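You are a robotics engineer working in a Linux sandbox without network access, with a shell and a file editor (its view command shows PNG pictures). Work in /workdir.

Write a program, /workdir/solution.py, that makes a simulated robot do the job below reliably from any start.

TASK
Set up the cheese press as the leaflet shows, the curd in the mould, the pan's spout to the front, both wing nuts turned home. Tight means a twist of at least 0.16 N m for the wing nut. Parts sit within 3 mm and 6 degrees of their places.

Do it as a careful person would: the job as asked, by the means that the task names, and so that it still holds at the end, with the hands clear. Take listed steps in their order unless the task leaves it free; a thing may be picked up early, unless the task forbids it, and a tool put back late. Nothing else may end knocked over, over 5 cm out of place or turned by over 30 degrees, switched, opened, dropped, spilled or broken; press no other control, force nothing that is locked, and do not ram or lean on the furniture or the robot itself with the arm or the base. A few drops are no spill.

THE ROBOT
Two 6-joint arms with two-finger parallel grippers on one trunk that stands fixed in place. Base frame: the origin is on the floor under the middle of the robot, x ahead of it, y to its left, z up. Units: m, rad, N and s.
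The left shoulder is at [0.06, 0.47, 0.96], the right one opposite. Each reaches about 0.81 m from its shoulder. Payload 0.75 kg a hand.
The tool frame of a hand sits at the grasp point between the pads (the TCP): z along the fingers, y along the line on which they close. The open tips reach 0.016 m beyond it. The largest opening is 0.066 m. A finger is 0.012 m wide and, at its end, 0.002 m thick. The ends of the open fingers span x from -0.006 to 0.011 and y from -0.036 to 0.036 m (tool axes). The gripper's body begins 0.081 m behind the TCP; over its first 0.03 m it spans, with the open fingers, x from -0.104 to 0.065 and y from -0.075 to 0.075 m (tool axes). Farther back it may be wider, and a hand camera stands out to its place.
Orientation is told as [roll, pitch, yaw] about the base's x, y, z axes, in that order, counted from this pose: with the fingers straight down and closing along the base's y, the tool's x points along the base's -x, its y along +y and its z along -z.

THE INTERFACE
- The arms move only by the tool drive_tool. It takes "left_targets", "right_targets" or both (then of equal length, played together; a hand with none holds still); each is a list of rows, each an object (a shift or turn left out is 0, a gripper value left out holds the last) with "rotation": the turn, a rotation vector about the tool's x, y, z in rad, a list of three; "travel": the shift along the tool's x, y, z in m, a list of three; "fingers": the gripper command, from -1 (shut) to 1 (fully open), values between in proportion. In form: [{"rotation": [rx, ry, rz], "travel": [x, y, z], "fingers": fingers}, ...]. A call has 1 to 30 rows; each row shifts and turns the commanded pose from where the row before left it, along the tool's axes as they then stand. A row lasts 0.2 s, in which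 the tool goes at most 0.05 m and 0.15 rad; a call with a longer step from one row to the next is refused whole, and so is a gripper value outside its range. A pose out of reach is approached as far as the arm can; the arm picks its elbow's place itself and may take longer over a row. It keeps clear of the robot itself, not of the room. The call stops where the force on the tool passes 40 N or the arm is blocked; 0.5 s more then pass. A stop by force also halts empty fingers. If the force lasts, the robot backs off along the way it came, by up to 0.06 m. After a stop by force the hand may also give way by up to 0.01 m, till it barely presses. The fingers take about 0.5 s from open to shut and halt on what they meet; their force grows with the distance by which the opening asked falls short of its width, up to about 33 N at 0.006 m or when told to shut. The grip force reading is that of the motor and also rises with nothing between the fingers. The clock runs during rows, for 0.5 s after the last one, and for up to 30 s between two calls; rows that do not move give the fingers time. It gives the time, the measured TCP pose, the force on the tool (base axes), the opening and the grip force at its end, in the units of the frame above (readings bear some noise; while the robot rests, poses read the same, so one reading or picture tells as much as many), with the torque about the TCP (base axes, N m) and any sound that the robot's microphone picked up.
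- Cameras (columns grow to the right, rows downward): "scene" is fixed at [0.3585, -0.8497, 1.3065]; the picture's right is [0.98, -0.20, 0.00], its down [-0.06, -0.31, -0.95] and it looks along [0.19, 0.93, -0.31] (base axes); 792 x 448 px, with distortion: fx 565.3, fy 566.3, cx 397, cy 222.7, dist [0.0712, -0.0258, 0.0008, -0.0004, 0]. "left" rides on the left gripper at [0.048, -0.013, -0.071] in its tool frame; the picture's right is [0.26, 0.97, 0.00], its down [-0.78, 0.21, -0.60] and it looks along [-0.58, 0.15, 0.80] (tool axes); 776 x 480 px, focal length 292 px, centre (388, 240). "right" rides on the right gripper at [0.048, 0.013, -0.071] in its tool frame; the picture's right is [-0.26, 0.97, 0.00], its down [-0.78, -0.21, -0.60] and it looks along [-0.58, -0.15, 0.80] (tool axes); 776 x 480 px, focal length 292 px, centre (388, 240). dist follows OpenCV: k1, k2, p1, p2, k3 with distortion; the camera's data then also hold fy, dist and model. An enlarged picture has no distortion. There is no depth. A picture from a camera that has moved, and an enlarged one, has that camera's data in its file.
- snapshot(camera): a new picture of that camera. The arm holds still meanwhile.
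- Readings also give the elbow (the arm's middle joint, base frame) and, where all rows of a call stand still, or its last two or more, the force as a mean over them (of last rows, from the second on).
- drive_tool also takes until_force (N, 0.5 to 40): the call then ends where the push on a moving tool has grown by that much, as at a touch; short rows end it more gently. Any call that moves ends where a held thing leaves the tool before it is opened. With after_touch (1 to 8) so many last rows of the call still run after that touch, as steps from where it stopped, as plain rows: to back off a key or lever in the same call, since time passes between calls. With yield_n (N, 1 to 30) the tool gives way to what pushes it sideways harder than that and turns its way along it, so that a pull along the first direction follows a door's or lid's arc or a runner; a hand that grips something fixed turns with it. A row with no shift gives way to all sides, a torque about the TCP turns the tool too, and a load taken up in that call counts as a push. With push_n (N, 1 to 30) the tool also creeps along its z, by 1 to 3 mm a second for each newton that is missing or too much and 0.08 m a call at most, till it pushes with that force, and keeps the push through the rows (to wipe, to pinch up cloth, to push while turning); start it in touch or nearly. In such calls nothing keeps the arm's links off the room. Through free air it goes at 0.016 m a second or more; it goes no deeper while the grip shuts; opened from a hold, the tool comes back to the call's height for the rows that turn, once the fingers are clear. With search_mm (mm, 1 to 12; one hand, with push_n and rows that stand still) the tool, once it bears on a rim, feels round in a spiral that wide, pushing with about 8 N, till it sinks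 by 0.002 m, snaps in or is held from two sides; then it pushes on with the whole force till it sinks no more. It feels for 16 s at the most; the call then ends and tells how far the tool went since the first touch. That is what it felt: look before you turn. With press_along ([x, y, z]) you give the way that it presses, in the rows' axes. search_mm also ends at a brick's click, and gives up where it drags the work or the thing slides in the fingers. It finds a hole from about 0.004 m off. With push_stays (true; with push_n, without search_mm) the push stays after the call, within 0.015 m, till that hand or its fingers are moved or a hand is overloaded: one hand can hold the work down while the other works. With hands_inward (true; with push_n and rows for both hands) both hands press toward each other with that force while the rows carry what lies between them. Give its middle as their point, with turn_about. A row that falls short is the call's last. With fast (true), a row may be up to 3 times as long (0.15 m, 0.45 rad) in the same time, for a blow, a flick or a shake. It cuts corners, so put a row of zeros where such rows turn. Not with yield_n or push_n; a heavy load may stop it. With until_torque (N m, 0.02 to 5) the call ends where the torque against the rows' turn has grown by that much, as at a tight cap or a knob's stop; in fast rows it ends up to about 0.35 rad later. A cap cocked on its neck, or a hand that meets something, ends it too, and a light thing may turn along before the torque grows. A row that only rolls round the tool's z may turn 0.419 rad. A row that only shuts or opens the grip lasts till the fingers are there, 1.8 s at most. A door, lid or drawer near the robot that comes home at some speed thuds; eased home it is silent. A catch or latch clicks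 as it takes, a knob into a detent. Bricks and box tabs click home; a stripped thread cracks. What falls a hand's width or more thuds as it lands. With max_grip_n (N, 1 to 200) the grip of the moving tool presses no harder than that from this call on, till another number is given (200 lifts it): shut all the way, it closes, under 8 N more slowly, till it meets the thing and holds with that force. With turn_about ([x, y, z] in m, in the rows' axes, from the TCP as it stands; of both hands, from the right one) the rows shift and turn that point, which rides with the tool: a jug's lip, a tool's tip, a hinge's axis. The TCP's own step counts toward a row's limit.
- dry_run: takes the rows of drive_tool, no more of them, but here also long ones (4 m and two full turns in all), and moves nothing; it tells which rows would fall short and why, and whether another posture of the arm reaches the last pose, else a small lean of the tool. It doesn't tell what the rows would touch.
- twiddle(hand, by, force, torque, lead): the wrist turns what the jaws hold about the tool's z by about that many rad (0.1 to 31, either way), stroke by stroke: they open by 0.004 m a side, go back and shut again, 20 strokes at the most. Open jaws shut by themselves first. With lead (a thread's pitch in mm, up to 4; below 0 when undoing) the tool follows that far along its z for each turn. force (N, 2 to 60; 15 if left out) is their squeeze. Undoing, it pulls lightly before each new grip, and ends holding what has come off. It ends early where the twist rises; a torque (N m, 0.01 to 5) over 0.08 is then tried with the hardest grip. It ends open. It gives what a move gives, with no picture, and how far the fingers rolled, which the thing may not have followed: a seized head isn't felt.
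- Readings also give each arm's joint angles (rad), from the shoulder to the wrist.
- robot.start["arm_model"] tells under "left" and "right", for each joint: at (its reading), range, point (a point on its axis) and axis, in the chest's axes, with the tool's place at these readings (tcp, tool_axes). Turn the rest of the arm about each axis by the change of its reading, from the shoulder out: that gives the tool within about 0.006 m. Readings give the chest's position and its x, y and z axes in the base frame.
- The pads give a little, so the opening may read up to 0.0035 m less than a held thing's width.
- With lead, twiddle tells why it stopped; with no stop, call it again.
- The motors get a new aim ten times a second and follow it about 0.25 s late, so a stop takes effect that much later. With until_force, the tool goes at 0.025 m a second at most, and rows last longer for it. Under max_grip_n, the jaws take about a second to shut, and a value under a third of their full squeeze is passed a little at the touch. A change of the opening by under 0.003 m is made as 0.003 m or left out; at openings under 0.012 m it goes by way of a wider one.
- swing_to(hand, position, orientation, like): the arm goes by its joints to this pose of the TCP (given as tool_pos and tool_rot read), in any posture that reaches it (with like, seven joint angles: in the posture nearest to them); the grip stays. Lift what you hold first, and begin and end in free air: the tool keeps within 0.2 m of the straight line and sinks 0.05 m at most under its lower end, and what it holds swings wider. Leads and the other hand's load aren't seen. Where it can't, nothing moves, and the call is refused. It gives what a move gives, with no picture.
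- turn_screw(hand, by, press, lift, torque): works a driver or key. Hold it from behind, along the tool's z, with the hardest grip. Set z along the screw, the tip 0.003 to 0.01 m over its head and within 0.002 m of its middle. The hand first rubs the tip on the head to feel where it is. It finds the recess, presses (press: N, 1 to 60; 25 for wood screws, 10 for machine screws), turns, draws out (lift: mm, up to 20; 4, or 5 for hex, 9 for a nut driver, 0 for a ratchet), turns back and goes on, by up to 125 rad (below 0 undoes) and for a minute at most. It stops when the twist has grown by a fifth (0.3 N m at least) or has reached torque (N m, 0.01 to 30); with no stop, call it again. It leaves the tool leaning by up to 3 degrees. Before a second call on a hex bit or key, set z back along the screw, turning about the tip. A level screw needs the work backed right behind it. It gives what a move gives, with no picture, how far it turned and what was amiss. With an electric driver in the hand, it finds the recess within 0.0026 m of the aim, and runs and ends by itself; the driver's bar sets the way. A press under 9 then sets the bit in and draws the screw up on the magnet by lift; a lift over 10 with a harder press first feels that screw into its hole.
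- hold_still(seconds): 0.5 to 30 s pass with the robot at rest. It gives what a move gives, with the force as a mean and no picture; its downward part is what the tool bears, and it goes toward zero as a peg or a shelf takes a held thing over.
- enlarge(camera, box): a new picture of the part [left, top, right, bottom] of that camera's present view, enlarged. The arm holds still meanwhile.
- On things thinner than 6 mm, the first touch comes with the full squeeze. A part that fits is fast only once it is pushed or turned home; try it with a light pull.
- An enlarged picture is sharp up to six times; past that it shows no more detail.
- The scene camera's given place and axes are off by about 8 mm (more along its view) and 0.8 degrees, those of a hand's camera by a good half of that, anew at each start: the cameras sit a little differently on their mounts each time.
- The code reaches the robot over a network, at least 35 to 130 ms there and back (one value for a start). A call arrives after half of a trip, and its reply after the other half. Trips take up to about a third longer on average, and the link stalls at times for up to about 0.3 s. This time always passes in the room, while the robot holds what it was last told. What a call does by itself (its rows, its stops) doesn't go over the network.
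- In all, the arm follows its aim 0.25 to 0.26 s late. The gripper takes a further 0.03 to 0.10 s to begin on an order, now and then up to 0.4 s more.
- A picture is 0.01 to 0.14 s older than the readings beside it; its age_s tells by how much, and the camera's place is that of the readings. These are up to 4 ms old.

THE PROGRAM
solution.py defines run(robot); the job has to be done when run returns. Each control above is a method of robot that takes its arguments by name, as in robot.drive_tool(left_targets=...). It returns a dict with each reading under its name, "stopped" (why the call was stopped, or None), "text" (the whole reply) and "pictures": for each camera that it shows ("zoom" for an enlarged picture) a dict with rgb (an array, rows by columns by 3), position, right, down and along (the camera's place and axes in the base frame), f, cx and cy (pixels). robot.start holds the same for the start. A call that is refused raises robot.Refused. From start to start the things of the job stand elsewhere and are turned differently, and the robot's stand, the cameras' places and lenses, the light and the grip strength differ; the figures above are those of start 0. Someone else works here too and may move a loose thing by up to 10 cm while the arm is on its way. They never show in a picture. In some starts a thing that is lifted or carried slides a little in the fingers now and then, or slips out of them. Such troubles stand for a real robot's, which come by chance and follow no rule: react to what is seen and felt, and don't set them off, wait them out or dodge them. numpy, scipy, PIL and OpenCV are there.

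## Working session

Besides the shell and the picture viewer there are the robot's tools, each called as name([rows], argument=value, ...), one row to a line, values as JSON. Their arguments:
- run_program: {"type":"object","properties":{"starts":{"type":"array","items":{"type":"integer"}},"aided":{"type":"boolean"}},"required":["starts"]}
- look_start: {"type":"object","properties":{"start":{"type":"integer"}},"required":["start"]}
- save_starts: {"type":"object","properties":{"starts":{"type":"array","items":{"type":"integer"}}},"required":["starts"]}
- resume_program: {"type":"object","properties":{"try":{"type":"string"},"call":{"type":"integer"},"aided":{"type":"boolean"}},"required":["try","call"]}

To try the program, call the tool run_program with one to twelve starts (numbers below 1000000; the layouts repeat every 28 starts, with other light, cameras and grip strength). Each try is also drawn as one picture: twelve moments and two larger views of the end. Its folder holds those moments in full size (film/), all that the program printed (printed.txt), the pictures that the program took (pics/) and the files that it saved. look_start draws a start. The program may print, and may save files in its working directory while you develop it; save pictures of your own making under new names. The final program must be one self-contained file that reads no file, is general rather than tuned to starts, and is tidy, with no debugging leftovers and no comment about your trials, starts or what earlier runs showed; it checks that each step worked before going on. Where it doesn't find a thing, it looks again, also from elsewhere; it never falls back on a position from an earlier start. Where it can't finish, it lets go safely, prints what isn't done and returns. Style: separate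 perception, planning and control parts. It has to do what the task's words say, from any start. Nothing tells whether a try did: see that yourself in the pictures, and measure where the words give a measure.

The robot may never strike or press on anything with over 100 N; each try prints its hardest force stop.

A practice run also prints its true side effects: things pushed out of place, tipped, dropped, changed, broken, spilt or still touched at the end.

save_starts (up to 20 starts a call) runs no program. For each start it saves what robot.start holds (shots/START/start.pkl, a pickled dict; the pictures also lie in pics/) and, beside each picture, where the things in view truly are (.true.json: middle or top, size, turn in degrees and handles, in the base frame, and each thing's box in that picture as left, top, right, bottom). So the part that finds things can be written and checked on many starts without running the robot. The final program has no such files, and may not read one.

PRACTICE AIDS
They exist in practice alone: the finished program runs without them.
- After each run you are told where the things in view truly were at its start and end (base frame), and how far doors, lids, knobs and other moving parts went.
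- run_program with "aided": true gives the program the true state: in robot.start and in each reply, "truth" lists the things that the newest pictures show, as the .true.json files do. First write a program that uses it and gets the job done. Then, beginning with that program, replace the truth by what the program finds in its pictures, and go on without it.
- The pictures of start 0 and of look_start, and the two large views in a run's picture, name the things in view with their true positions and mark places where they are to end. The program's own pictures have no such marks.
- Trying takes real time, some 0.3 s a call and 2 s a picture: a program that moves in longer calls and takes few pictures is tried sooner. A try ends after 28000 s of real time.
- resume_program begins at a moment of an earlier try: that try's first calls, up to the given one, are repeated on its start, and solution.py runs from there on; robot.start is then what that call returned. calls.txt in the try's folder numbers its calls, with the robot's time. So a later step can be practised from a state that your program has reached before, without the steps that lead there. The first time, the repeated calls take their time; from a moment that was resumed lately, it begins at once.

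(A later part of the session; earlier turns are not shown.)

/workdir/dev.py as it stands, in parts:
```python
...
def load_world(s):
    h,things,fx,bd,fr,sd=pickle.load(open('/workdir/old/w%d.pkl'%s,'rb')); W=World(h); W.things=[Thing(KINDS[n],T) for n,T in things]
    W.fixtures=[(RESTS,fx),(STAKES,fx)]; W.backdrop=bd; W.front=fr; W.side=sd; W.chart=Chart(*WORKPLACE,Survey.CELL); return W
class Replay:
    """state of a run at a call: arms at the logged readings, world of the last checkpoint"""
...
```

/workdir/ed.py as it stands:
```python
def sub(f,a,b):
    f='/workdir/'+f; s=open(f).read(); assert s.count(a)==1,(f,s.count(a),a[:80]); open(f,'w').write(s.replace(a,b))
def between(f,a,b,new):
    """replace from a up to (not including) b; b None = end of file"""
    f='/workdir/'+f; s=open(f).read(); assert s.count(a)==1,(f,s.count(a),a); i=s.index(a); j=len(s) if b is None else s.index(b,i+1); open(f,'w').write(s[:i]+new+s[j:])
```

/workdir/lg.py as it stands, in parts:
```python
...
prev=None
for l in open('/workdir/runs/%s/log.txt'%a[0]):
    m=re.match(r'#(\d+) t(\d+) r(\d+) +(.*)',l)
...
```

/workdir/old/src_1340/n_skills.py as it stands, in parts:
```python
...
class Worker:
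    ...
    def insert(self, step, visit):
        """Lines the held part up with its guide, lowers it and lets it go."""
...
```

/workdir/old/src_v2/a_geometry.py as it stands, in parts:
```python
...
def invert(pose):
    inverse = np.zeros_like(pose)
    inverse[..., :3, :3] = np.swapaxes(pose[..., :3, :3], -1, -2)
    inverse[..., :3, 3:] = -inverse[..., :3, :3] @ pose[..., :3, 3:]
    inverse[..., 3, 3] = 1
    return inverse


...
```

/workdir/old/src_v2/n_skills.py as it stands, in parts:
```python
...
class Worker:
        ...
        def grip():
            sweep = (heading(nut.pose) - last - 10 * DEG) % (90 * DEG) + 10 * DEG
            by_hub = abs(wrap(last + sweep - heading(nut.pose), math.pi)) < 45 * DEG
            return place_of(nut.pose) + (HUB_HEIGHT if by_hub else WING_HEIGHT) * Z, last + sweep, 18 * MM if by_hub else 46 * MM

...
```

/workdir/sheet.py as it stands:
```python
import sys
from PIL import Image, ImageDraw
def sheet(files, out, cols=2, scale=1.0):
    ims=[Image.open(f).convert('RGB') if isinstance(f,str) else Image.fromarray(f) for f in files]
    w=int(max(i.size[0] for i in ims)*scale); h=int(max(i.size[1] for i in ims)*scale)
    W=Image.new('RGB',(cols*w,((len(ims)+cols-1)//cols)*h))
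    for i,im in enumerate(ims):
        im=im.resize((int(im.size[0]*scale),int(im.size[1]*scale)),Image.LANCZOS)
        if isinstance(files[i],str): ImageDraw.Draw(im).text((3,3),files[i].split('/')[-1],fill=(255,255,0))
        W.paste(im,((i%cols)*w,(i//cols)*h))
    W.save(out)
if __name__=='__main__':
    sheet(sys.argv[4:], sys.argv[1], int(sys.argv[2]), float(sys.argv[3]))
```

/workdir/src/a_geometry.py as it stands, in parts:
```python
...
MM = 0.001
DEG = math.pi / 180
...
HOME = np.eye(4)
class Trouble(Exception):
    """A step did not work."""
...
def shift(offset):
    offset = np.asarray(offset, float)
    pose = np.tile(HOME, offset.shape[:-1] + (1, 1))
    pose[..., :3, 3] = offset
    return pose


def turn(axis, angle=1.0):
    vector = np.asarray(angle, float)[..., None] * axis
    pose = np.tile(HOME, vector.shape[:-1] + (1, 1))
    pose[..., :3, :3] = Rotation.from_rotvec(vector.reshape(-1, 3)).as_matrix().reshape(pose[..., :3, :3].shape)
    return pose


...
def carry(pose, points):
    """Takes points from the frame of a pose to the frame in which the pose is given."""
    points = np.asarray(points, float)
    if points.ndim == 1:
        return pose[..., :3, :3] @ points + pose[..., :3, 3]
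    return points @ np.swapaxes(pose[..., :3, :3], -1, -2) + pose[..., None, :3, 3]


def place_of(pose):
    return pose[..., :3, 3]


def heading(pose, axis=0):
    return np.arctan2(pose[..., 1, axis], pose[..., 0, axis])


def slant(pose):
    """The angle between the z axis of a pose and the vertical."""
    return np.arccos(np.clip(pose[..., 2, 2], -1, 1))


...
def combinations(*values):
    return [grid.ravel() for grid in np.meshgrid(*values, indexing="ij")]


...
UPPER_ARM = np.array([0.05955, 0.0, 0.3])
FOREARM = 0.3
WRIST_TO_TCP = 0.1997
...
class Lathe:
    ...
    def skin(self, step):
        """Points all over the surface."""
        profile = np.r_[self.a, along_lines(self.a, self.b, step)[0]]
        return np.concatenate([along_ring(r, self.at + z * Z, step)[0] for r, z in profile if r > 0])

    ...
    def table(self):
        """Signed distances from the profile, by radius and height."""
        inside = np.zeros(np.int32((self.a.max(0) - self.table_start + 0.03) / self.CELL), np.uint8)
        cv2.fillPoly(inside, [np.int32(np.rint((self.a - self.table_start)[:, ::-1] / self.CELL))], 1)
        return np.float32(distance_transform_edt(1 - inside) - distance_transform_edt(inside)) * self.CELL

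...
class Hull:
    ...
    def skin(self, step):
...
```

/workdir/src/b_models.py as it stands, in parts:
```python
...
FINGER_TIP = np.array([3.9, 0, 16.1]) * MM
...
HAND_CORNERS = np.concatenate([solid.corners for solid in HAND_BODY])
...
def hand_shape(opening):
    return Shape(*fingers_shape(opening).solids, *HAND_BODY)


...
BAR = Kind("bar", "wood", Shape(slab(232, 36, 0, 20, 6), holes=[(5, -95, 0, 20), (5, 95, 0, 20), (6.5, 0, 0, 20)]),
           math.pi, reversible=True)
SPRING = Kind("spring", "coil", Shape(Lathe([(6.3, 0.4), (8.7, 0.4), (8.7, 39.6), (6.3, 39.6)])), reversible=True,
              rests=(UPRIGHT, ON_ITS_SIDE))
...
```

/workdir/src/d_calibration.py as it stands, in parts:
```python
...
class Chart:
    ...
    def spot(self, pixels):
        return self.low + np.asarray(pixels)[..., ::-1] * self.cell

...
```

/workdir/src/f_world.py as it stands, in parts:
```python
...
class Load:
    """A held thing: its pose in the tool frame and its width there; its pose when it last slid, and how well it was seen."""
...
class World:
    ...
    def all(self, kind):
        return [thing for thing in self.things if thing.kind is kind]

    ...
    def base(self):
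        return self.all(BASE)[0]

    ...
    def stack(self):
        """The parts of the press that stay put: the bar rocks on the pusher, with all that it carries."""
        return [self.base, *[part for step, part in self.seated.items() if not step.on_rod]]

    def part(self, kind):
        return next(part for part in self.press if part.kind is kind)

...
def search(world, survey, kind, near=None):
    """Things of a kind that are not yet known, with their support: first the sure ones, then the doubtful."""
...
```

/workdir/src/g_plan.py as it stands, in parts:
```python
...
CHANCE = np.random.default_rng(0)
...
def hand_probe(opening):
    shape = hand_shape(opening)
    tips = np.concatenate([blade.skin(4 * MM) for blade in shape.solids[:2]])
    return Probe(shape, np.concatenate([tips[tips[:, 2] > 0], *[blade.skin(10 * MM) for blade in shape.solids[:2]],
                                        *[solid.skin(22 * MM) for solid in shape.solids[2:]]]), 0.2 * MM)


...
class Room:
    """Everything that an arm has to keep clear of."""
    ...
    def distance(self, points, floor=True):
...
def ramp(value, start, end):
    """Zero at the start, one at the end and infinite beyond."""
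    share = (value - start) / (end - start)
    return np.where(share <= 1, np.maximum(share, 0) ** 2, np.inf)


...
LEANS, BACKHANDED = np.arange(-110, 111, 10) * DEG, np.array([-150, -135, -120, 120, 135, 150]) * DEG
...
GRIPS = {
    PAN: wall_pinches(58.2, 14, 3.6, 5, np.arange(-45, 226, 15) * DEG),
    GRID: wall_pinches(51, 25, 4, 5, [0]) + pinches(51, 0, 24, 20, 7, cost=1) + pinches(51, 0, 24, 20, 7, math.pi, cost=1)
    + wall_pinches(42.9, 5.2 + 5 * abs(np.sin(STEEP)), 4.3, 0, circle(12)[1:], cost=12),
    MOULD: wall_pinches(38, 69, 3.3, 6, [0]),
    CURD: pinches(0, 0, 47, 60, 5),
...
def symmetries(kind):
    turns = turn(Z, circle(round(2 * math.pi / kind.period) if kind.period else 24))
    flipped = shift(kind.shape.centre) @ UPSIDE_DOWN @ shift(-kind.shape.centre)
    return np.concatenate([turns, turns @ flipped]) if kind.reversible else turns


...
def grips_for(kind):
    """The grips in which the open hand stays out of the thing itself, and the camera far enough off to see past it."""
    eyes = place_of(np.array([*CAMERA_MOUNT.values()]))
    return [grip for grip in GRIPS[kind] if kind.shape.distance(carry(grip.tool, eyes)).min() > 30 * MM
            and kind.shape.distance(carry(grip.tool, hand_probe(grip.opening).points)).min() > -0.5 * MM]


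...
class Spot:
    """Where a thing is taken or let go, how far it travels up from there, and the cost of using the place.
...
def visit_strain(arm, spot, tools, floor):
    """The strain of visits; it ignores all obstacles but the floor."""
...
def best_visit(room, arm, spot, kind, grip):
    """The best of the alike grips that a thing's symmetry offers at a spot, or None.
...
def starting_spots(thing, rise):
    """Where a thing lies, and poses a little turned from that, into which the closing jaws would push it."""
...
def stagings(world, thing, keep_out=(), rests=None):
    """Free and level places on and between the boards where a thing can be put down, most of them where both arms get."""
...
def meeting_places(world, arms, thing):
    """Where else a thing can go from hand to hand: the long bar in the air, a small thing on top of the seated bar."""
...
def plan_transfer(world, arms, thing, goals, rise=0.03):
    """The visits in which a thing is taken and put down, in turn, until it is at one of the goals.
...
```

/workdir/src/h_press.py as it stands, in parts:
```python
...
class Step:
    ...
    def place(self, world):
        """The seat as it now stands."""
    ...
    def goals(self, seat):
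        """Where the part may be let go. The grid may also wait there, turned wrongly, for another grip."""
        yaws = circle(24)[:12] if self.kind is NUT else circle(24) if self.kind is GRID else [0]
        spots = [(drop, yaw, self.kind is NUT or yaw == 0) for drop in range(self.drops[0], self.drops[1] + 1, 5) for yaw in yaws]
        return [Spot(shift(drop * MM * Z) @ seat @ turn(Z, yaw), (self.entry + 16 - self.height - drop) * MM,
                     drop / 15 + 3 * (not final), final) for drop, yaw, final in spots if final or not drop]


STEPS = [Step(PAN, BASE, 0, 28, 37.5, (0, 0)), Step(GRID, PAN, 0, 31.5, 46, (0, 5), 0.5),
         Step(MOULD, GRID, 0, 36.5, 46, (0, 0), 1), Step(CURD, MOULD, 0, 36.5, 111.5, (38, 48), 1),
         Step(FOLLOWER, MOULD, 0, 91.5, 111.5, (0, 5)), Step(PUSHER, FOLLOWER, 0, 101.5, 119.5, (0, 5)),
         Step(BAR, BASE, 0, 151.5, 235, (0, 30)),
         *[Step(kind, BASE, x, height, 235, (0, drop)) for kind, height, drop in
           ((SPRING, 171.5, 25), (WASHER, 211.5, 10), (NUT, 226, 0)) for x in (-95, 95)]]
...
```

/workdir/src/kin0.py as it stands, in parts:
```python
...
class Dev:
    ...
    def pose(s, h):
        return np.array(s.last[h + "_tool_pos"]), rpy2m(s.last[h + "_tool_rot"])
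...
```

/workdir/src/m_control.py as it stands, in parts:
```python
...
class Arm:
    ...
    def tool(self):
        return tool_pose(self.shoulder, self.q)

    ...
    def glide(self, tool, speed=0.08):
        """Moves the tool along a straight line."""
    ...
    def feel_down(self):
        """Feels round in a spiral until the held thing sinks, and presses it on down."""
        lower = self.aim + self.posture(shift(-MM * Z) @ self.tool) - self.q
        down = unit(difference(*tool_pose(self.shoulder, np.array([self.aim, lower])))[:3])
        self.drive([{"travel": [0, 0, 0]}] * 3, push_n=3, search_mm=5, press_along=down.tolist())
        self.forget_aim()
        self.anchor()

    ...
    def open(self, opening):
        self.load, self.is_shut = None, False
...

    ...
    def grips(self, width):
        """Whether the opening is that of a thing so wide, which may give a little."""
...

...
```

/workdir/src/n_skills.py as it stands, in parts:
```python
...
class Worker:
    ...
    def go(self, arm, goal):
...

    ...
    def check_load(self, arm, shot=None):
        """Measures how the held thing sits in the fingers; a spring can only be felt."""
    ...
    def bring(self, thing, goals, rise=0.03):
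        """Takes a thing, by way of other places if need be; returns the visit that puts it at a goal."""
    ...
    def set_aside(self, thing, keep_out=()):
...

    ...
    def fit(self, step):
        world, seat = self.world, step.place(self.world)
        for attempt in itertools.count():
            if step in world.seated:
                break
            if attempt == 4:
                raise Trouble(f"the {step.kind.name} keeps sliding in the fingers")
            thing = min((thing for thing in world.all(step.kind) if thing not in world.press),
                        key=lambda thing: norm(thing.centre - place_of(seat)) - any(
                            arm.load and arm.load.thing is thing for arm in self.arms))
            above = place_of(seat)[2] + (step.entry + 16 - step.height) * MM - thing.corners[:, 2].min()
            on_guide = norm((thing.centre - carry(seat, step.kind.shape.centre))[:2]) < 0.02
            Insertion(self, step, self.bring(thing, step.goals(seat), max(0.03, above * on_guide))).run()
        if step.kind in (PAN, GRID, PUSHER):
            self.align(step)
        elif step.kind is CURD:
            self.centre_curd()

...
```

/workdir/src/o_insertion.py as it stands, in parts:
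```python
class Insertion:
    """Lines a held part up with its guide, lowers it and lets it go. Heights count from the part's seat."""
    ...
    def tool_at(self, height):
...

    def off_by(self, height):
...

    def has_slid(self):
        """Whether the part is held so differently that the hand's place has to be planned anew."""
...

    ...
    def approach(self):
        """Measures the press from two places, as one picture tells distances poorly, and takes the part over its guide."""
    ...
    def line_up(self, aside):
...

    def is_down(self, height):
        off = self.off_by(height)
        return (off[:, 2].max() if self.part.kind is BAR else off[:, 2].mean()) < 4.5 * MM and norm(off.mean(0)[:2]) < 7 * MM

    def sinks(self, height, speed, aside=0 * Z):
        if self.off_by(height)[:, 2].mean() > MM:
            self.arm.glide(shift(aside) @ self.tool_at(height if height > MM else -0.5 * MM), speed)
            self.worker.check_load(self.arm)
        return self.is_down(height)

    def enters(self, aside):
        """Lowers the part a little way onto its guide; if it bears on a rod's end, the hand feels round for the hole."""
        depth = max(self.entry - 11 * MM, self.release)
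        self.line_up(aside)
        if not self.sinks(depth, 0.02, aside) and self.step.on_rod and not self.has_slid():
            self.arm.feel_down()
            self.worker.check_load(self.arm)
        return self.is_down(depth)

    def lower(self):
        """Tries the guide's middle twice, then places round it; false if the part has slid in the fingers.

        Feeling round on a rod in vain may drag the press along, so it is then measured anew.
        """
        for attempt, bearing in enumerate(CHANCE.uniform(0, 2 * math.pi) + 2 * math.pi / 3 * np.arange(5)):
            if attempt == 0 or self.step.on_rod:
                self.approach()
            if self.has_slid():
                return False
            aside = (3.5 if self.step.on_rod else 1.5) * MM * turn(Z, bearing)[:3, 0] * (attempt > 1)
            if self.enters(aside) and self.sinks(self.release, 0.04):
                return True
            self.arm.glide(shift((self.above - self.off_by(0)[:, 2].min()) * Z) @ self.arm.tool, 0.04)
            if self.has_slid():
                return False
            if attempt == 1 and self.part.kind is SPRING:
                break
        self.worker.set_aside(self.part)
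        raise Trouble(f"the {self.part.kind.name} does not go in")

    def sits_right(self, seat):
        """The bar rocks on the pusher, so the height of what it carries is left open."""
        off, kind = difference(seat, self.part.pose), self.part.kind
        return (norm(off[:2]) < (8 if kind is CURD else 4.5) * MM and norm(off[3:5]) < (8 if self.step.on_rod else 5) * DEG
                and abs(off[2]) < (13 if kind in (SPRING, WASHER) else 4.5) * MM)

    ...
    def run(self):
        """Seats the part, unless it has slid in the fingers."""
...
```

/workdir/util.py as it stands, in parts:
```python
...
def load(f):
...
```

```bash
cd /workdir && cat > /tmp/e2.py <<'EOF'
import sys; sys.path.insert(0,'/workdir')
from ed import *
f='src/o_insertion.py'
between(f,'    def is_down(self, height):','    def sits_right(self, seat):','''    def is_down(self, height):
        off = self.off_by(height)
        return (off[:, 2].max() if self.part.kind is BAR else off[:, 2].mean()) < 4.5 * MM and norm(off.mean(0)[:2]) < 7 * MM

    def is_threaded(self):
        """Whether the bar has both rods in its holes. It is then never lifted, as it could jam and take the press along."""
        return self.part.kind is BAR and self.is_down(self.entry - 8 * MM)

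    def sinks(self, height, speed, aside=0 * Z):
        if self.off_by(height)[:, 2].max() > MM:
            self.arm.glide(shift(aside) @ self.tool_at(height if height > MM else -0.5 * MM), speed)
            self.worker.check_load(self.arm)
        return self.is_down(height)

    def feels_way(self, height):
        self.arm.feel_down()
        self.worker.check_load(self.arm)
        return self.is_down(height)

    def slide_down(self):
        """Takes the threaded bar down in short steps, which keep it level."""
        for _ in range(5):
            height = max(self.off_by(0)[:, 2].mean() - 0.025, self.release)
            if not self.sinks(height, 0.03) and self.off_by(height)[:, 2].mean() > 8 * MM:
                self.feels_way(height)
            if height == self.release:
                break

    def goes_in(self, aside):
        """Lowers the part onto its guide; if it bears on a rod's end, the hand feels round for the hole.

        A part that leaves the fingers on the way counts as let go.
        """
        depth = max(self.entry - (9 if self.part.kind is BAR else 11) * MM, self.release)
        try:
            if not self.is_threaded():
                self.line_up(aside)
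                if not (self.sinks(depth, 0.02, aside) or self.step.on_rod and not self.has_slid() and self.feels_way(depth)):
                    return False
            if self.part.kind is not BAR:
                return self.sinks(self.release, 0.04)
            self.slide_down()
            return True
        except Trouble:
            self.part.pose = self.arm.tool @ self.load.pose
            return self.is_threaded() or not self.arm.grips(self.load.width)

    def draw_out(self):
        if self.part.kind is BAR:
            with contextlib.suppress(Trouble):
                self.arm.glide(self.tool_at(self.off_by(0)[:, 2].max()), 0.02)
                self.part.pose = self.arm.tool @ self.load.pose
        self.arm.glide(shift(max(0, self.above - self.off_by(0)[:, 2].min()) * Z) @ self.arm.tool, 0.04)

    def lower(self):
        """Tries the guide's middle twice, then places round it; false if the part has slid in the fingers.

        Feeling round on a rod in vain may drag the press along, so it is then measured anew.
        """
        if self.is_threaded():
            return self.goes_in(0 * Z)
        for attempt, bearing in enumerate(CHANCE.uniform(0, 2 * math.pi) + 2 * math.pi / 3 * np.arange(5)):
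            if attempt == 0 or self.step.on_rod:
                self.approach()
            if self.has_slid():
                return False
            if self.goes_in((3.5 if self.step.on_rod else 1.5) * MM * turn(Z, bearing)[:3, 0] * (attempt > 1)):
                return True
            self.draw_out()
            if self.has_slid():
                return False
            if attempt == 1 and self.part.kind is SPRING:
                break
        self.worker.set_aside(self.part)
        raise Trouble(f"the {self.part.kind.name} does not go in")

''')
sub('src/n_skills.py','''            on_guide = norm((thing.centre - carry(seat, step.kind.shape.centre))[:2]) < 0.02
            Insertion(self, step, self.bring(thing, step.goals(seat), max(0.03, above * on_guide))).run()
''','''            on_guide = norm((thing.centre - carry(seat, step.kind.shape.centre))[:2]) < 0.02
            rise = 0.03 if not on_guide else 0 if step.kind is BAR else max(0.03, above)
            Insertion(self, step, self.bring(thing, step.goals(seat), rise)).run()
''')
EOF
python3 /tmp/e2.py; python3 lg.py 034_start14 -b | grep -vE "HOVER|check_seat|run " | tail -45 | cut -c1-150; cat t76.py
```

```text
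#0 t0 r1 get_to_know 
#2 t3 r4 look_round 
#41 t93 r608 fit1 pan v2 sup 0.42 d [0.89 -0.5 0.25] [-0.3 -0.2 0.3]
#41 t93 r628 find_front 
#44 t118 r658 place_base 
#44 t118 r661 plan_workplace -> [464 -45 915] y-90 3s
#87 t200 r784 fit step0:pan
#101 t228 r837 !! plan_transfer NoWay no way to bring the pan to its place
#101 t228 r837 shed left
#108 t243 r867 !! put_down Lost the pan was lost from sight
#108 t243 r867 find_again pan[613 329 1001] t69
#119 t272 r908 fit21 pan v2 sup 0.47 d [-0.1 -0.18 0.5 ] [0.1 0 -0.5]
#119 t272 r908 fit step0:pan
#167 t340 r1069 align step0:pan
#171 t350 r1085 fit step1:grid
#243 t466 r1332 align step1:grid
#246 t470 r1341 fit step2:mould
#273 t510 r1414 fit step3:curd
#304 t553 r1508 centre_curd 
#307 t562 r1526 fit step4:follower
#339 t611 r1624 fit step5:pusher
#384 t679 r1765 align step5:pusher
#387 t684 r1777 fit step6:bar
#387 t684 r1778 !! plan_transfer NoWay no way to bring the bar to its place
#387 t684 r1778 fit step6:bar
#387 t684 r1779 !! plan_transfer NoWay no way to bring the bar to its place
#387 t684 r1779 fit step6:bar
#387 t684 r1780 !! plan_transfer NoWay no way to bring the bar to its place
#387 t684 r1780 fit step6:bar
#387 t684 r1781 !! plan_transfer NoWay no way to bring the bar to its place
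#387 t684 r1781 withdraw 
#388 t695 r1793 end
import os; os.environ['OMP_NUM_THREADS']='1'; os.environ['OPENBLAS_NUM_THREADS']='1'
exec(open('dev.py').read()); cv2.setNumThreads(1)
def desc(v):
    T=v.spot.pose@v.grip.tool
    return '%s l%d w%d c%.1f'%(v.arm.side[0],math.copysign(180-slant(T)/DEG,-T[2,0]),v.grip.width*1e3,v.cost)+(' d%d'%(v.spot.cost*15) if v.spot.final and v.spot.cost else '')
kinds=[KINDS[k] for k in sys.argv[1].split(',')]
for s in map(int,sys.argv[2:]):
    W=load_world(s); rb=FakeRobot(s); arms=[Arm(rb,k) for k in ('right','left')]
    for a in arms: a.reading=PARKED*a.mirror
    base=W.all(BASE)[0]
    tb=[t for t in all_truth(s) if t['name']=='press base'][0]; base.pose=shift(place_of(base.pose))@turn(Z,heading(base.pose)+(0 if abs(wrap(heading(base.pose)-tb['yaw']*DEG))<1.5 else math.pi))
    base.pose=plan_workplace(W,arms); done=[]
    for step in STEPS:
        t=[t for t in W.all(step.kind) if t not in done][0]; t0=time.time()
        if step.kind in kinds:
            try: print(s,step.kind.name,[desc(v) for v in plan_transfer(W,arms,t,step.goals(base.pose@step.seat))],'%.0fs'%(time.time()-t0),flush=True)
            except Trouble as e: print(s,'TROUBLE',e,flush=True)
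        t.pose=base.pose@step.seat; done.append(t); W.seated[step]=t
```

```bash
cd /workdir && cat > t95.py <<'EOF'
exec(open('dev.py').read())
R=Replay('034_start14',387); W=R.world; arms=R.arms; bar=W.all(BAR)[0]; step=STEPS[6]
print(bar.centre,heading(bar.pose)/DEG,place_of(W.base.pose),heading(W.base.pose)/DEG)
room=Room(W,arms,[bar])
def table(spots,name):
    for arm in arms:
        out=[]
        for g in grips_for(BAR):
            best=min([v.cost for v in (best_visit(room,arm,s,BAR,g) for s in spots) if v],default=None)
            st=min(visit_strain(arm,s,s.pose@symmetries(BAR)@g.tool,W.height).min() for s in spots)
            T=g.tool
            if np.isfinite(st): out.append('x%d l%d:%s(%.1f)'%(carry(T,FINGER_TIP)[0]*1e3,math.copysign(180-slant(T)/DEG,-T[2,0]),'%.1f'%best if best is not None else '-',st))
        print(name,arm.side,*out)
table(starting_spots(bar,.03)[:1],'take'); table(step.goals(step.place(W)),'goal')
EOF
python3 t95.py
```

```text
[ 0.63 -0.41  0.94] 90.45902156627386 [ 0.46 -0.05  0.91] -90.97664811994835
take right
take left
goal right x-24 l90:0.6(0.3) x-24 l100:-(0.2) x-24 l110:1.0(0.1) x-4 l-49:-(1.2) x5 l100:-(0.2) x24 l-89:0.6(0.3) x24 l-80:1.3(0.2) x24 l-70:0.5(0.1) x24 l-59:0.6(0.1) x25 l-49:0.9(0.5)
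goal left x-24 l90:0.6(0.3) x-24 l100:-(0.2) x-24 l110:1.3(0.4) x5 l100:-(0.3) x24 l-89:0.6(0.3) x24 l-80:1.3(0.2) x24 l-70:0.9(0.5)
```

```bash
cd /workdir && for r in runs/03[2-4]_*; do awk -v r=${r#runs/} '/ take /{t=$0; n=0; sub(/.* take /,"",t)} /fit[0-9]+ load/{ if(t!=""){ n++; s=$0; sub(/.* sup /,"",s); if (n<=1) print r, substr(t,1,70), "=>", s; } }' $r/log.txt; done | sed -E 's/ +/ /g; s/\[ /[/g' | python3 -c "
import sys,re
for l in sys.stdin:
    m=re.search(r'=> (\S+) d \[(.*?)\] \[(.*?)\]',l); ro=[float(x) for x in m[3].split()]
    if max(map(abs,ro))>4.5 or float(m[1])<.4: print(l.strip()[:170])
"; sed -n 1,249p src/c_vision.py | sed -n '/^def fit_pose/,$p'
```

```text
032_start0 pan[594. 563. 934.] t0 <left lean 40 az 30 at [608. 563. 925.] c0.2> => 0.32 d [-1.59 -0.13 2.01] [-0.1 -0.9 -0.7]
032_start1 grid[508. 281. 941.] t0 <left lean 9 az -17 at [507. 281. 924.] c0.0> => 0.22 d [0.28 -0.15 -0.56] [-2.8 -0.7 -0.9]
032_start11 pan[564. 497. 937.] t0 <left lean 10 az -30 at [578. 497. 928.] c0.0> => 0.30 d [-0.92 0.36 1.05] [0.3 -2.1 2. ]
032_start2 grid[511. 353. 944.] t0 <left lean 0 az -97 at [511. 353. 927.] c0.0> => 0.36 d [0.46 -0.96 -0.43] [2.1 -2.1 -0.1]
032_start5 grid[549. 352. 942.] t0 <left lean 0 az -27 at [549. 352. 925.] c0.3> => 0.39 d [0.16 0.31 0.01] [-1.5 -0.5 -0.4]
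032_start6 grid[518. 416. 947.] t0 <left lean 40 az 36 at [518. 416. 930.] c0.0> => 0.11 d [1.73 -0.55 -0.14] [0.9 2.9 -1.7]
032_start7 grid[591. 208. 942.] t0 <left lean 30 az -33 at [591. 207. 925.] c0.0 => 0.23 d [1.41 -0.73 2.45] [-1.2 4. 1.2]
033_start19 pan[604. 542. 934.] t0 <left lean 19 az 27 at [618. 541. 925.] c0.2> => 0.27 d [1.07 -0.33 1.99] [0.2 2.2 -0.2]
034_start14 pan[616. 344. 936.] t0 <left lean 40 az 0 at [630. 344. 927.] c0.1> => 0.39 d [-3.04 -0. 4.15] [-0.9 0. -2.4]
034_start14 pan[623. 257. 936.] t0 <left lean 19 az 21 at [621. 271. 927.] c0.0> => 0.39 d [3.63 0.23 -1.92] [0. 0.5 1.9]
034_start14 pan[605. 334. 936.] t0 <left lean 39 az 48 at [607. 348. 927.] c1.5> => 0.35 d [-0.84 -0.31 0.6 ] [1.1 0.2 0.2]
034_start14 grid[540. 360. 944.] t0 <left lean 50 az -55 at [540. 360. 927.] c0.1 => 0.28 d [-1.49 -1.11 1.02] [0.6 -1.2 0. ]
034_start18 washer[449. -200. 937.] t0 <right lean 49 az 0 at [449. -200. 935 => 0.67 d [1.05 0.12 0.54] [-1.8 7.2 2.2]
034_start21 pan[512. 520. 936.] t0 <left lean 0 az 60 at [526. 520. 927.] c0.3> => 0.16 d [-1.92 0.84 0.54] [-0.1 0.4 0.8]
034_start21 mould[397. 322. 964.] t0 <left lean 9 az -14 at [397. 322. 927.] c0.0 => 0.38 d [-1.68 -0.99 -2.44] [0.5 -0.9 -0.1]
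def fit_pose(views, shape, pose, spread, reaches, pivot=None, others=()):
    """Moves a body until its edges lie on those in the pictures.

    The spread tells how far off the pose may be along and about the axes of the pivot; the reaches how
    far edges are looked for, round by round. Returns the pose and the share of edges that were found.
    """
    pivot = shift(carry(pose, shape.centre)) if pivot is None else pivot
    spread, held = np.maximum(spread, 1e-6), invert(pivot) @ pose
    total, support = np.zeros(6), 0.0
    coiled = [view for view in views if shape is SPRING.shape and shows_coils(view, pose)]
    views = [*[coil_outline(view, pose) for view in coiled], *views]
    for number, reach in enumerate(reaches):
        moved = pivot @ nudge(total)
        trace = trace_body(views, shape, moved @ held, moved, reach, others)
        if trace is None:
            return pose, 0.0
        step = best_jump(trace, spread) if number == 0 else np.zeros(6)
        for tolerance in (2.5, 2.0, 1.5, 1.2, 1.0):
            offset, trust = matched_edges(trace, step, tolerance)
            weighted = trace.gain.T * trust * min(60 / len(trust), 0.4)
            step = np.linalg.solve(weighted @ trace.gain + np.diag(spread ** -2), weighted @ offset - total / spread ** 2)
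        total = difference(pivot, moved @ nudge(step))
        support = matched_edges(trace, step, 1.2)[1].sum() / trace.weight.sum()
    fitted = pivot @ nudge(total) @ held
    if coiled:
        support = 0.7 * support + np.mean([coil_rhythm(view, fitted) for view in coiled])
    return fitted @ turn(Z, -difference(pose, fitted)[5] * shape.is_round), support


def best_shift(views, pose, others):
    """The bar's long edges still fit after it was pushed along its length; this finds where its holes and ends are."""
    shifts, scores = np.arange(-55, 56) * 2 * MM, []
    for shifted in pose @ shift(np.outer(shifts, X)):
        trace = trace_body(views, BAR.shape, shifted, shifted, 8 * MM, others, 2 * MM)
        across = trace and (trace.gain[:, 0] * trace.stride) ** 2
        scores.append(matched_edges(trace, np.zeros(6), 1.2)[1] @ across / (trace.weight @ across + 10) if trace else 0)
    return pose @ shift(shifts[(scores + 0.15 * (shifts == 0)).argmax()] * X)


def seek_pose(views, shape, pose, spread, reaches, pivot=None, others=()):
    """Like fit_pose; where that finds few edges, it is tried again from guesses round the first."""
    best = fit_pose(views, shape, pose, spread, reaches, pivot, others)
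    if best[1] < 0.5 and reaches[0] > 5 * MM:
        pivot = shift(carry(pose, shape.centre)) if pivot is None else pivot
        for step in np.random.default_rng(0).choice([-1.5, 0, 1.5], (8, 6)) * spread:
            guess = pivot @ nudge(step) @ invert(pivot)
            other = fit_pose(views, shape, guess @ pose, spread, reaches, guess @ pivot, others)
            best = other if other[1] > best[1] + 0.04 else best
    if shape is BAR.shape:
        other = fit_pose(views, shape, best_shift(views, best[0], others), spread / 3, reaches[-3:], pivot, others)
        best = other if other[1] > best[1] + 0.02 else best
    return best
```

```bash
cd /workdir && cat >> t95.py <<'EOF'
for ang in (12,20,28):
    pivot = shift(carry(bar.pose @ GRIPS[BAR][len(LEANS) // 2].tool, FINGER_TIP - 5 * MM * Z))
    table([Spot(pivot @ turn(ang*bar.pose[:3,0], way * DEG) @ invert(pivot) @ bar.pose, .03, 2) for way in (-1, 1)],'tilt%d'%ang)
print(WRIST_TO_TCP, FOREARM, UPPER_ARM)
print([ (s, [(t.centre*1e3).round()[:2].tolist()+[round(heading(t.pose)/DEG)] for t in load_world(s).all(BAR)][0]) for s in range(28)])
EOF
python3 t95.py; grep -n "def leaning" -A8 src/a_geometry.py
```

```text
[ 0.63 -0.41  0.94] 90.45902156627386 [ 0.46 -0.05  0.91] -90.97664811994835
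take right
take left
goal right x-24 l90:0.6(0.3) x-24 l100:-(0.2) x-24 l110:1.0(0.1) x-4 l-49:-(1.2) x5 l100:-(0.2) x24 l-89:0.6(0.3) x24 l-80:1.3(0.2) x24 l-70:0.5(0.1) x24 l-59:0.6(0.1) x25 l-49:0.9(0.5)
goal left x-24 l90:0.6(0.3) x-24 l100:-(0.2) x-24 l110:1.3(0.4) x5 l100:-(0.3) x24 l-89:0.6(0.3) x24 l-80:1.3(0.2) x24 l-70:0.9(0.5)
tilt12 right x-33 l-30:0.9(0.2) x-32 l-19:0.7(0.3) x-31 l-9:0.6(0.4) x-30 l0:0.5(0.4) x-28 l9:0.6(0.3) x-27 l20:0.8(0.4) x-27 l30:1.0(0.4) x-3 l-39:1.6(0.3) x-2 l-30:0.9(0.3) x-2 l-19:0.7(0.3) x-1 l-9:0.6(0.3) x0 l0:0.5(0.4) x1 l9:0.6(0.3) x2 l20:0.8(0.3) x3 l30:0.9(0.3) x26 l-39:1.2(0.5) x27 l-30:1.0(0.4) x27 l-19:0.8(0.3) x28 l-9:0.6(0.3) x30 l0:0.5(0.4) x31 l9:0.6(0.4) x32 l20:0.7(0.3) x33 l30:0.9(0.3)
tilt12 left
tilt20 right x-33 l-30:-(0.0) x-32 l-19:-(0.0) x-31 l-9:-(0.0) x-30 l0:-(0.0) x-28 l9:-(0.1) x-27 l20:-(0.1) x-27 l30:-(0.1) x-3 l-39:-(0.0) x-2 l-30:-(0.0) x-2 l-19:-(0.0) x-1 l-9:-(0.0) x0 l0:-(0.0) x1 l9:-(0.1) x2 l20:-(0.1) x3 l30:-(0.1) x26 l-39:-(0.1) x27 l-30:-(0.0) x27 l-19:-(0.0) x28 l-9:-(0.0) x30 l0:-(0.0) x31 l9:-(0.0) x32 l20:-(0.1) x33 l30:-(0.1)
tilt20 left
tilt28 right
tilt28 left
0.1997 0.3 [0.06 0.   0.3 ]
[(0, [645.0, -201.0, 87]), (1, [540.0, -285.0, 91]), (2, [515.0, -260.0, 94]), (3, [562.0, -424.0, 92]), (4, [565.0, -428.0, 97]), (5, [463.0, -369.0, 13]), (6, [531.0, -121.0, 91]), (7, [548.0, -325.0, 93]), (8, [542.0, -165.0, 83]), (9, [548.0, -230.0, 84]), (10, [583.0, -142.0, 90]), (11, [626.0, -246.0, 83]), (12, [536.0, -459.0, 94]), (13, [602.0, -193.0, 90]), (14, [632.0, -415.0, 90]), (15, [601.0, -400.0, 73]), (16, [553.0, -195.0, 90]), (17, [523.0, -365.0, 93]), (18, [554.0, -179.0, 85]), (19, [645.0, -247.0, 84]), (20, [534.0, -257.0, 86]), (21, [534.0, -239.0, 72]), (22, [546.0, -212.0, 91]),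 (23, [310.0, -354.0, 93]), (24, [542.0, -317.0, 94]), (25, [539.0, -335.0, 92]), (26, [587.0, -265.0, 86]), (27, [537.0, -276.0, 91])]
103:def leaning(azimuth, lean, spin=0.0):
104-    """A hand whose fingers point down, lean toward an azimuth and are spun about their length."""
105-    return turn(Z, azimuth) @ turn(Y, math.pi - np.asarray(lean)) @ turn(Z, spin)
106-
107-
108-def combinations(*values):
109-    return [grid.ravel() for grid in np.meshgrid(*values, indexing="ij")]
110-
111-
```

```bash
cd /workdir && cat > t96.py <<'EOF'
exec(open('dev.py').read())
R=Replay('034_start14',387); W=R.world; arms=R.arms; bar=W.all(BAR)[0]; step=STEPS[6]
for a in arms: print(a.q, a.offsets)
room=Room(W,arms,[bar]); print(W.front,W.side)
M=meeting_places(W,arms,bar); print(len(M)); S=stagings(W,bar); print(len(S))
def table(spots,name,arms=arms):
    for arm in arms:
        out=[]
        for g in grips_for(BAR):
            vs=[v.cost for v in (best_visit(room,arm,s,BAR,g) for s in spots) if v]
            T=g.tool
            if vs: out.append('x%d l%d:%d/%.1f'%(carry(T,FINGER_TIP)[0]*1e3,math.copysign(180-slant(T)/DEG,-T[2,0]),len(vs),min(vs)))
        print(name,arm.side,*out)
table([m for m in M if m.giver is arms[0]],'air')
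table(S[:60],'stage')
_c=cheapest_route
def cheapest_route(s,e,c,t):
    n=[0]
    def tt(a,b): n[0]+=1; return t(a,b)
    r=_c(s,e,c,tt); print('links',np.isfinite(c).sum(),'evaluated',n[0],r); return r
try: plan_transfer(W,arms,bar,step.goals(step.place(W)))
except NoWay as e: print(e)
EOF
python3 t96.py
```

```text
[ 1.16  0.22  1.08 -0.61  1.34 -2.26] [-0.02  0.   -0.01  0.01  0.01 -0.04]
[ 0.21 -0.8   1.86 -0.    1.8   0.01] [-0.02  0.01 -0.01  0.03 -0.04 -0.05]
0.38 -0.5753350988927517
126
500
air right x-24 l90:34/0.2 x-24 l100:33/0.1 x-24 l110:26/0.1 x24 l-89:31/0.2 x24 l-80:30/0.1 x24 l-70:26/0.1 x24 l-59:17/0.1 x25 l-49:9/0.1 x26 l-39:3/0.5
air left x-24 l90:44/0.2 x-24 l100:43/0.1 x-24 l110:41/0.1 x24 l-89:40/0.2 x24 l-80:44/0.1 x24 l-70:40/0.1 x24 l-59:27/0.1 x25 l-49:20/0.0 x26 l-39:13/0.0
stage right x-33 l-30:1/1.0 x-32 l-19:1/2.1 x-27 l30:1/0.6 x-3 l-39:1/1.6 x-2 l-19:1/2.5 x-1 l-9:1/3.2 x2 l20:1/1.0 x27 l-30:2/0.6 x32 l20:1/1.5 x33 l30:1/0.2
stage left x-33 l-30:37/0.0 x-32 l-19:31/0.0 x-31 l-9:25/0.0 x-30 l0:29/0.0 x-28 l9:34/0.0 x-27 l20:39/0.0 x-27 l30:36/0.0 x-3 l-39:36/0.1 x-2 l-30:37/0.0 x-2 l-19:35/0.0 x-1 l-9:28/0.0 x0 l0:23/0.0 x1 l9:31/0.0 x2 l20:37/0.0 x3 l30:39/0.0 x26 l-39:36/0.0 x27 l-30:35/0.0 x27 l-19:35/0.0 x28 l-9:35/0.0 x30 l0:26/0.0 x31 l9:25/0.0 x32 l20:32/0.0 x33 l30:37/0.0
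links 152 evaluated 0 (None, inf)
links 4676 evaluated 16 (None, inf)
links 14040 evaluated 16 (None, inf)
no way to bring the bar to its place
```

```bash
cd /workdir && python3 - <<'EOF'
s=open('t96.py').read()
s=s.replace("def tt(a,b): n[0]+=1; return t(a,b)","def tt(a,b):\n        n[0]+=1; r=t(a,b); print((a,b,round(float(r),1)),end=' '); return r").replace("table([m for","#").replace("table(S[:60]","#")
open('t96.py','w').write(s)
EOF
python3 t96.py | sed 's/np.int32//g; s/np.int64//g' | cut -c1-900
```

```text
[ 1.16  0.22  1.08 -0.61  1.34 -2.26] [-0.02  0.   -0.01  0.01  0.01 -0.04]
[ 0.21 -0.8   1.86 -0.    1.8   0.01] [-0.02  0.01 -0.01  0.03 -0.04 -0.05]
0.38 -0.5753350988927517
126
500
links 152 evaluated 0 (None, inf)
((0), (2), 2.0) ((2), (283), 6.1) ((283), (37), inf) ((37), (313), inf) ((313), (4), inf) ((4), (324), 0.0) ((283), (17), 3.8) ((17), (313), inf) ((313), (5), inf) ((5), (324), 0.0) ((17), (312), inf) ((312), (4), inf) ((17), (300), inf) ((300), (4), inf) ((17), (299), inf) ((299), (4), inf) links 4676 evaluated 16 (None, inf)
((0), (2), 2.0) ((2), (662), 6.1) ((662), (37), inf) ((37), (692), inf) ((692), (4), inf) ((4), (703), 0.0) ((662), (17), 3.8) ((17), (692), inf) ((692), (5), inf) ((5), (703), 0.0) ((17), (691), inf) ((691), (4), inf) ((17), (679), inf) ((679), (4), inf) ((17), (678), inf) ((678), (4), inf) links 14040 evaluated 16 (None, inf)
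no way to bring the bar to its place
```

```bash
cd /workdir && cat > t96.py <<'EOF'
exec(open('dev.py').read())
R=Replay('034_start14',387); W=R.world; arms=R.arms; bar=W.all(BAR)[0]; step=STEPS[6]
_c=cheapest_route; G=grips_for(BAR); print(len(G))
name=lambda g:'x%d l%d'%(carry(g.tool,FINGER_TIP)[0]*1e3,math.copysign(180-slant(g.tool)/DEG,-g.tool[2,0]))
def cheapest_route(s,e,c,t):
    end=max(e.max(),s.max()); fh=end-2*len(G); ok=np.isfinite(c); s,e=s[ok],e[ok]
    if fh>600:
      for h in range(fh,end):
        i=s[e==h]; o=e[s==h]
        print('RL'[(h-fh)//len(G)],name(G[(h-fh)%len(G)]),'from start',(i<4).sum(),'air',((i>10)&(i<137)).sum(),'stage',(i>=137).sum(),'| to goal',((o<11)).sum(),'air',((o>10)&(o<137)).sum(),'stage',(o>=137).sum())
    return None,np.inf
try: plan_transfer(W,arms,bar,step.goals(step.place(W)))
except NoWay as e: print(e)
S=stagings(W,bar); P=np.array([carry(s.pose,BAR.shape.centre) for s in S]); print(np.histogram(P[:,1],np.arange(-.6,.7,.1)))
EOF
python3 t96.py | grep -v "from start 0 air 0 stage 0 | to goal 0 air 0 stage 0"; ls runs/034_start14/film
```

```text
33
R x-33 l-30 from start 1 air 0 stage 5 | to goal 0 air 0 stage 5
R x-32 l-19 from start 1 air 0 stage 5 | to goal 0 air 0 stage 5
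R x-31 l-9 from start 1 air 0 stage 1 | to goal 0 air 0 stage 1
R x-30 l0 from start 1 air 0 stage 1 | to goal 0 air 0 stage 1
R x-28 l9 from start 1 air 0 stage 5 | to goal 0 air 0 stage 5
R x-27 l20 from start 1 air 0 stage 8 | to goal 0 air 0 stage 8
R x-27 l30 from start 1 air 0 stage 20 | to goal 0 air 0 stage 20
R x-24 l90 from start 0 air 40 stage 0 | to goal 7 air 40 stage 0
R x-24 l100 from start 0 air 44 stage 0 | to goal 7 air 44 stage 0
R x-24 l110 from start 0 air 44 stage 0 | to goal 7 air 44 stage 0
R x-4 l-49 from start 0 air 0 stage 0 | to goal 7 air 0 stage 0
R x-3 l-39 from start 1 air 0 stage 25 | to goal 0 air 0 stage 25
R x-2 l-30 from start 1 air 0 stage 12 | to goal 0 air 0 stage 12
R x-2 l-19 from start 1 air 0 stage 5 | to goal 0 air 0 stage 5
R x-1 l-9 from start 1 air 0 stage 5 | to goal 0 air 0 stage 5
R x0 l0 from start 1 air 0 stage 1 | to goal 0 air 0 stage 1
R x1 l9 from start 1 air 0 stage 3 | to goal 0 air 0 stage 3
R x2 l20 from start 1 air 0 stage 5 | to goal 0 air 0 stage 5
R x3 l30 from start 1 air 0 stage 10 | to goal 0 air 0 stage 10
R x5 l100 from start 0 air 0 stage 0 | to goal 7 air 0 stage 0
R x24 l-89 from start 0 air 40 stage 0 | to goal 7 air 40 stage 0
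R x24 l-80 from start 0 air 44 stage 0 | to goal 7 air 44 stage 0
R x24 l-70 from start 0 air 42 stage 0 | to goal 7 air 42 stage 0
R x24 l-59 from start 0 air 20 stage 0 | to goal 7 air 20 stage 0
R x25 l-49 from start 0 air 12 stage 0 | to goal 7 air 12 stage 0
R x26 l-39 from start 1 air 4 stage 40 | to goal 0 air 4 stage 40
R x27 l-30 from start 1 air 0 stage 23 | to goal 0 air 0 stage 23
R x27 l-19 from start 1 air 0 stage 10 | to goal 0 air 0 stage 10
R x28 l-9 from start 1 air 0 stage 5 | to goal 0 air 0 stage 5
R x30 l0 from start 1 air 0 stage 1 | to goal 0 air 0 stage 1
R x31 l9 from start 1 air 0 stage 1 | to goal 0 air 0 stage 1
R x32 l20 from start 1 air 0 stage 5 | to goal 0 air 0 stage 5
R x33 l30 from start 1 air 0 stage 5 | to goal 0 air 0 stage 5
L x-33 l-30 from start 0 air 0 stage 285 | to goal 0 air 0 stage 285
L x-32 l-19 from start 0 air 0 stage 260 | to goal 0 air 0 stage 260
L x-31 l-9 from start 0 air 0 stage 223 | to goal 0 air 0 stage 223
L x-30 l0 from start 0 air 0 stage 238 | to goal 0 air 0 stage 238
L x-28 l9 from start 0 air 0 stage 291 | to goal 0 air 0 stage 291
L x-27 l20 from start 0 air 0 stage 315 | to goal 0 air 0 stage 315
L x-27 l30 from start 0 air 0 stage 322 | to goal 0 air 0 stage 322
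L x-24 l90 from start 0 air 46 stage 0 | to goal 7 air 46 stage 0
L x-24 l100 from start 0 air 49 stage 0 | to goal 7 air 49 stage 0
L x-24 l110 from start 0 air 49 stage 0 | to goal 7 air 49 stage 0
L x-3 l-39 from start 0 air 0 stage 309 | to goal 0 air 0 stage 309
L x-2 l-30 from start 0 air 0 stage 295 | to goal 0 air 0 stage 295
L x-2 l-19 from start 0 air 0 stage 279 | to goal 0 air 0 stage 279
L x-1 l-9 from start 0 air 0 stage 250 | to goal 0 air 0 stage 250
L x0 l0 from start 0 air 0 stage 202 | to goal 0 air 0 stage 202
L x1 l9 from start 0 air 0 stage 264 | to goal 0 air 0 stage 264
L x2 l20 from start 0 air 0 stage 303 | to goal 0 air 0 stage 303
L x3 l30 from start 0 air 0 stage 317 | to goal 0 air 0 stage 317
L x5 l100 from start 0 air 0 stage 0 | to goal 7 air 0 stage 0
L x24 l-89 from start 0 air 46 stage 0 | to goal 7 air 46 stage 0
L x24 l-80 from start 0 air 48 stage 0 | to goal 7 air 48 stage 0
L x24 l-70 from start 0 air 47 stage 0 | to goal 7 air 47 stage 0
L x24 l-59 from start 0 air 27 stage 0 | to goal 0 air 27 stage 0
L x25 l-49 from start 0 air 20 stage 0 | to goal 0 air 20 stage 0
L x26 l-39 from start 0 air 13 stage 311 | to goal 0 air 13 stage 311
L x27 l-30 from start 0 air 0 stage 301 | to goal 0 air 0 stage 301
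L x27 l-19 from start 0 air 0 stage 289 | to goal 0 air 0 stage 289
L x28 l-9 from start 0 air 0 stage 272 | to goal 0 air 0 stage 272
L x30 l0 from start 0 air 0 stage 234 | to goal 0 air 0 stage 234
L x31 l9 from start 0 air 0 stage 212 | to goal 0 air 0 stage 212
L x32 l20 from start 0 air 0 stage 275 | to goal 0 air 0 stage 275
L x33 l30 from start 0 air 0 stage 309 | to goal 0 air 0 stage 309
no way to bring the bar to its place
(array([  1,   8,   3,   3,  44,  81,  22, 117, 160,  60,   1,   0]), array([-0.6, -0.5, -0.4, -0.3, -0.2, -0.1, -0. ,  0.1,  0.2,  0.3,  0.4,  0.5,  0.6]))
00_0s.png
01_22s.png
02_47s.png
03_93s.png
04_143s.png
05_182s.png
06_238s.png
07_304s.png
08_379s.png
09_452s.png
10_562s.png
11_695s.png
```

```bash
cd /workdir && cat > /tmp/e3.py <<'EOF'
import sys; sys.path.insert(0,'/workdir')
from ed import *
f='src/g_plan.py'
between(f,'''    """The strain of visits; it ignores all obstacles but the floor."""''','''    if likely.any():''','''    """The strain of visits; it ignores all obstacles but the floor. At a meeting each hand keeps to its end of the bar."""
    costs = np.full(tools.shape[:-2], np.inf)
    likely = (abs(tools[..., 2, 1]) < 0.4) & (tools[..., 2, 2] < 0.4)
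    likely &= norm(place_of(tools) - WRIST_TO_TCP * tools[..., :3, 2] - arm.shoulder, axis=-1) < 0.6
    likely[likely] = carry(tools[likely], HAND_CORNERS)[..., 2].min(-1) > floor
    if spot.giver:
        outward = spot.pose[:3, 0] * np.sign(spot.pose[1, 0] * arm.shoulder[1])
        likely &= (place_of(tools) - place_of(spot.pose)) @ outward > 0.022
        gaps = ((carry(tools[likely], HAND_CORNERS) - place_of(spot.pose)) @ outward).min(-1)
        likely[likely] = gaps > (-0.005 if arm is spot.giver else 0.028)
''')
between(f,'''    ahead, aside, up, yaw = combinations(''','''    return [Spot(pose, cost=cost, giver=arm)''','''    ahead, aside, up, yaw = combinations([-0.08, -0.02, 0.04, 0.08, 0.13], [-0.12, -0.06, 0, 0.06, 0.12],
                                         [0.07, 0.14, 0.22, 0.29], np.array([70, 90, 110]) * DEG)
    poses = shift(np.stack([world.front + ahead, aside, world.height + up], 1)) @ turn(Z, yaw)
    gaps = Room(world, arms, [thing]).distance(carry(poses, thing.kind.shape.skin(0.012))).min(1)
    costs = 1 + 3 * up + ramp(gaps, 0.05, 0.025) + 15 * (ahead < 0)
''')
f='src/n_skills.py'
between(f,'''        held = invert(arm.tool) @ thing.pose @ squared''','''        return True

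    def take''','''        turned, unturned = [shift(-carry(held, place_of(grip.tool))[1] * Y) @ held
                            for held in invert(arm.tool) @ thing.pose @ np.array([squared, HOME])]
        arm.load = Load(thing, turned, grip.width, *[] if np.allclose(squared, HOME) else [unturned, 1])
''')
EOF
python3 /tmp/e3.py; cat > t97.py <<'EOF'
import os; os.environ['OMP_NUM_THREADS']='1'; os.environ['OPENBLAS_NUM_THREADS']='1'
exec(open('dev.py').read()); cv2.setNumThreads(1)
def desc(v):
    T=v.spot.pose@v.grip.tool
    return '%s%d%s'%(v.arm.side[0],math.copysign(180-slant(T)/DEG,-T[2,0]),' AIR%s'%(place_of(v.spot.pose)*100).round().astype(int).tolist() if v.spot.giver else '')
if __name__=='__main__':
  R=Replay('034_start14',387); W=R.world; arms=R.arms; bar=W.all(BAR)[0]; step=STEPS[6]; t0=time.time()
  V=plan_transfer(W,arms,bar,step.goals(step.place(W))); print([desc(v) for v in V],[round(v.cost,1) for v in V],time.time()-t0)
  for a,b in itertools.pairwise(V):
    if a.spot is b.spot and a.spot.giver:
        Ta,Tb=a.spot.pose@a.grip.tool,b.spot.pose@b.grip.tool
        print('gap',hand_shape(.036).distance(carry(invert(Ta)@Tb,hand_probe(.05).points)).min())
EOF
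python3 t97.py
```

```text
['r-23', 'r-19 AIR[30, -12, 106]', 'l-89 AIR[30, -12, 106]', 'l-89'] [np.float64(0.8), np.float64(0.2), np.float64(0.7), np.float64(0.6)] 1.22725510597229
gap 0.04646998176208251
```

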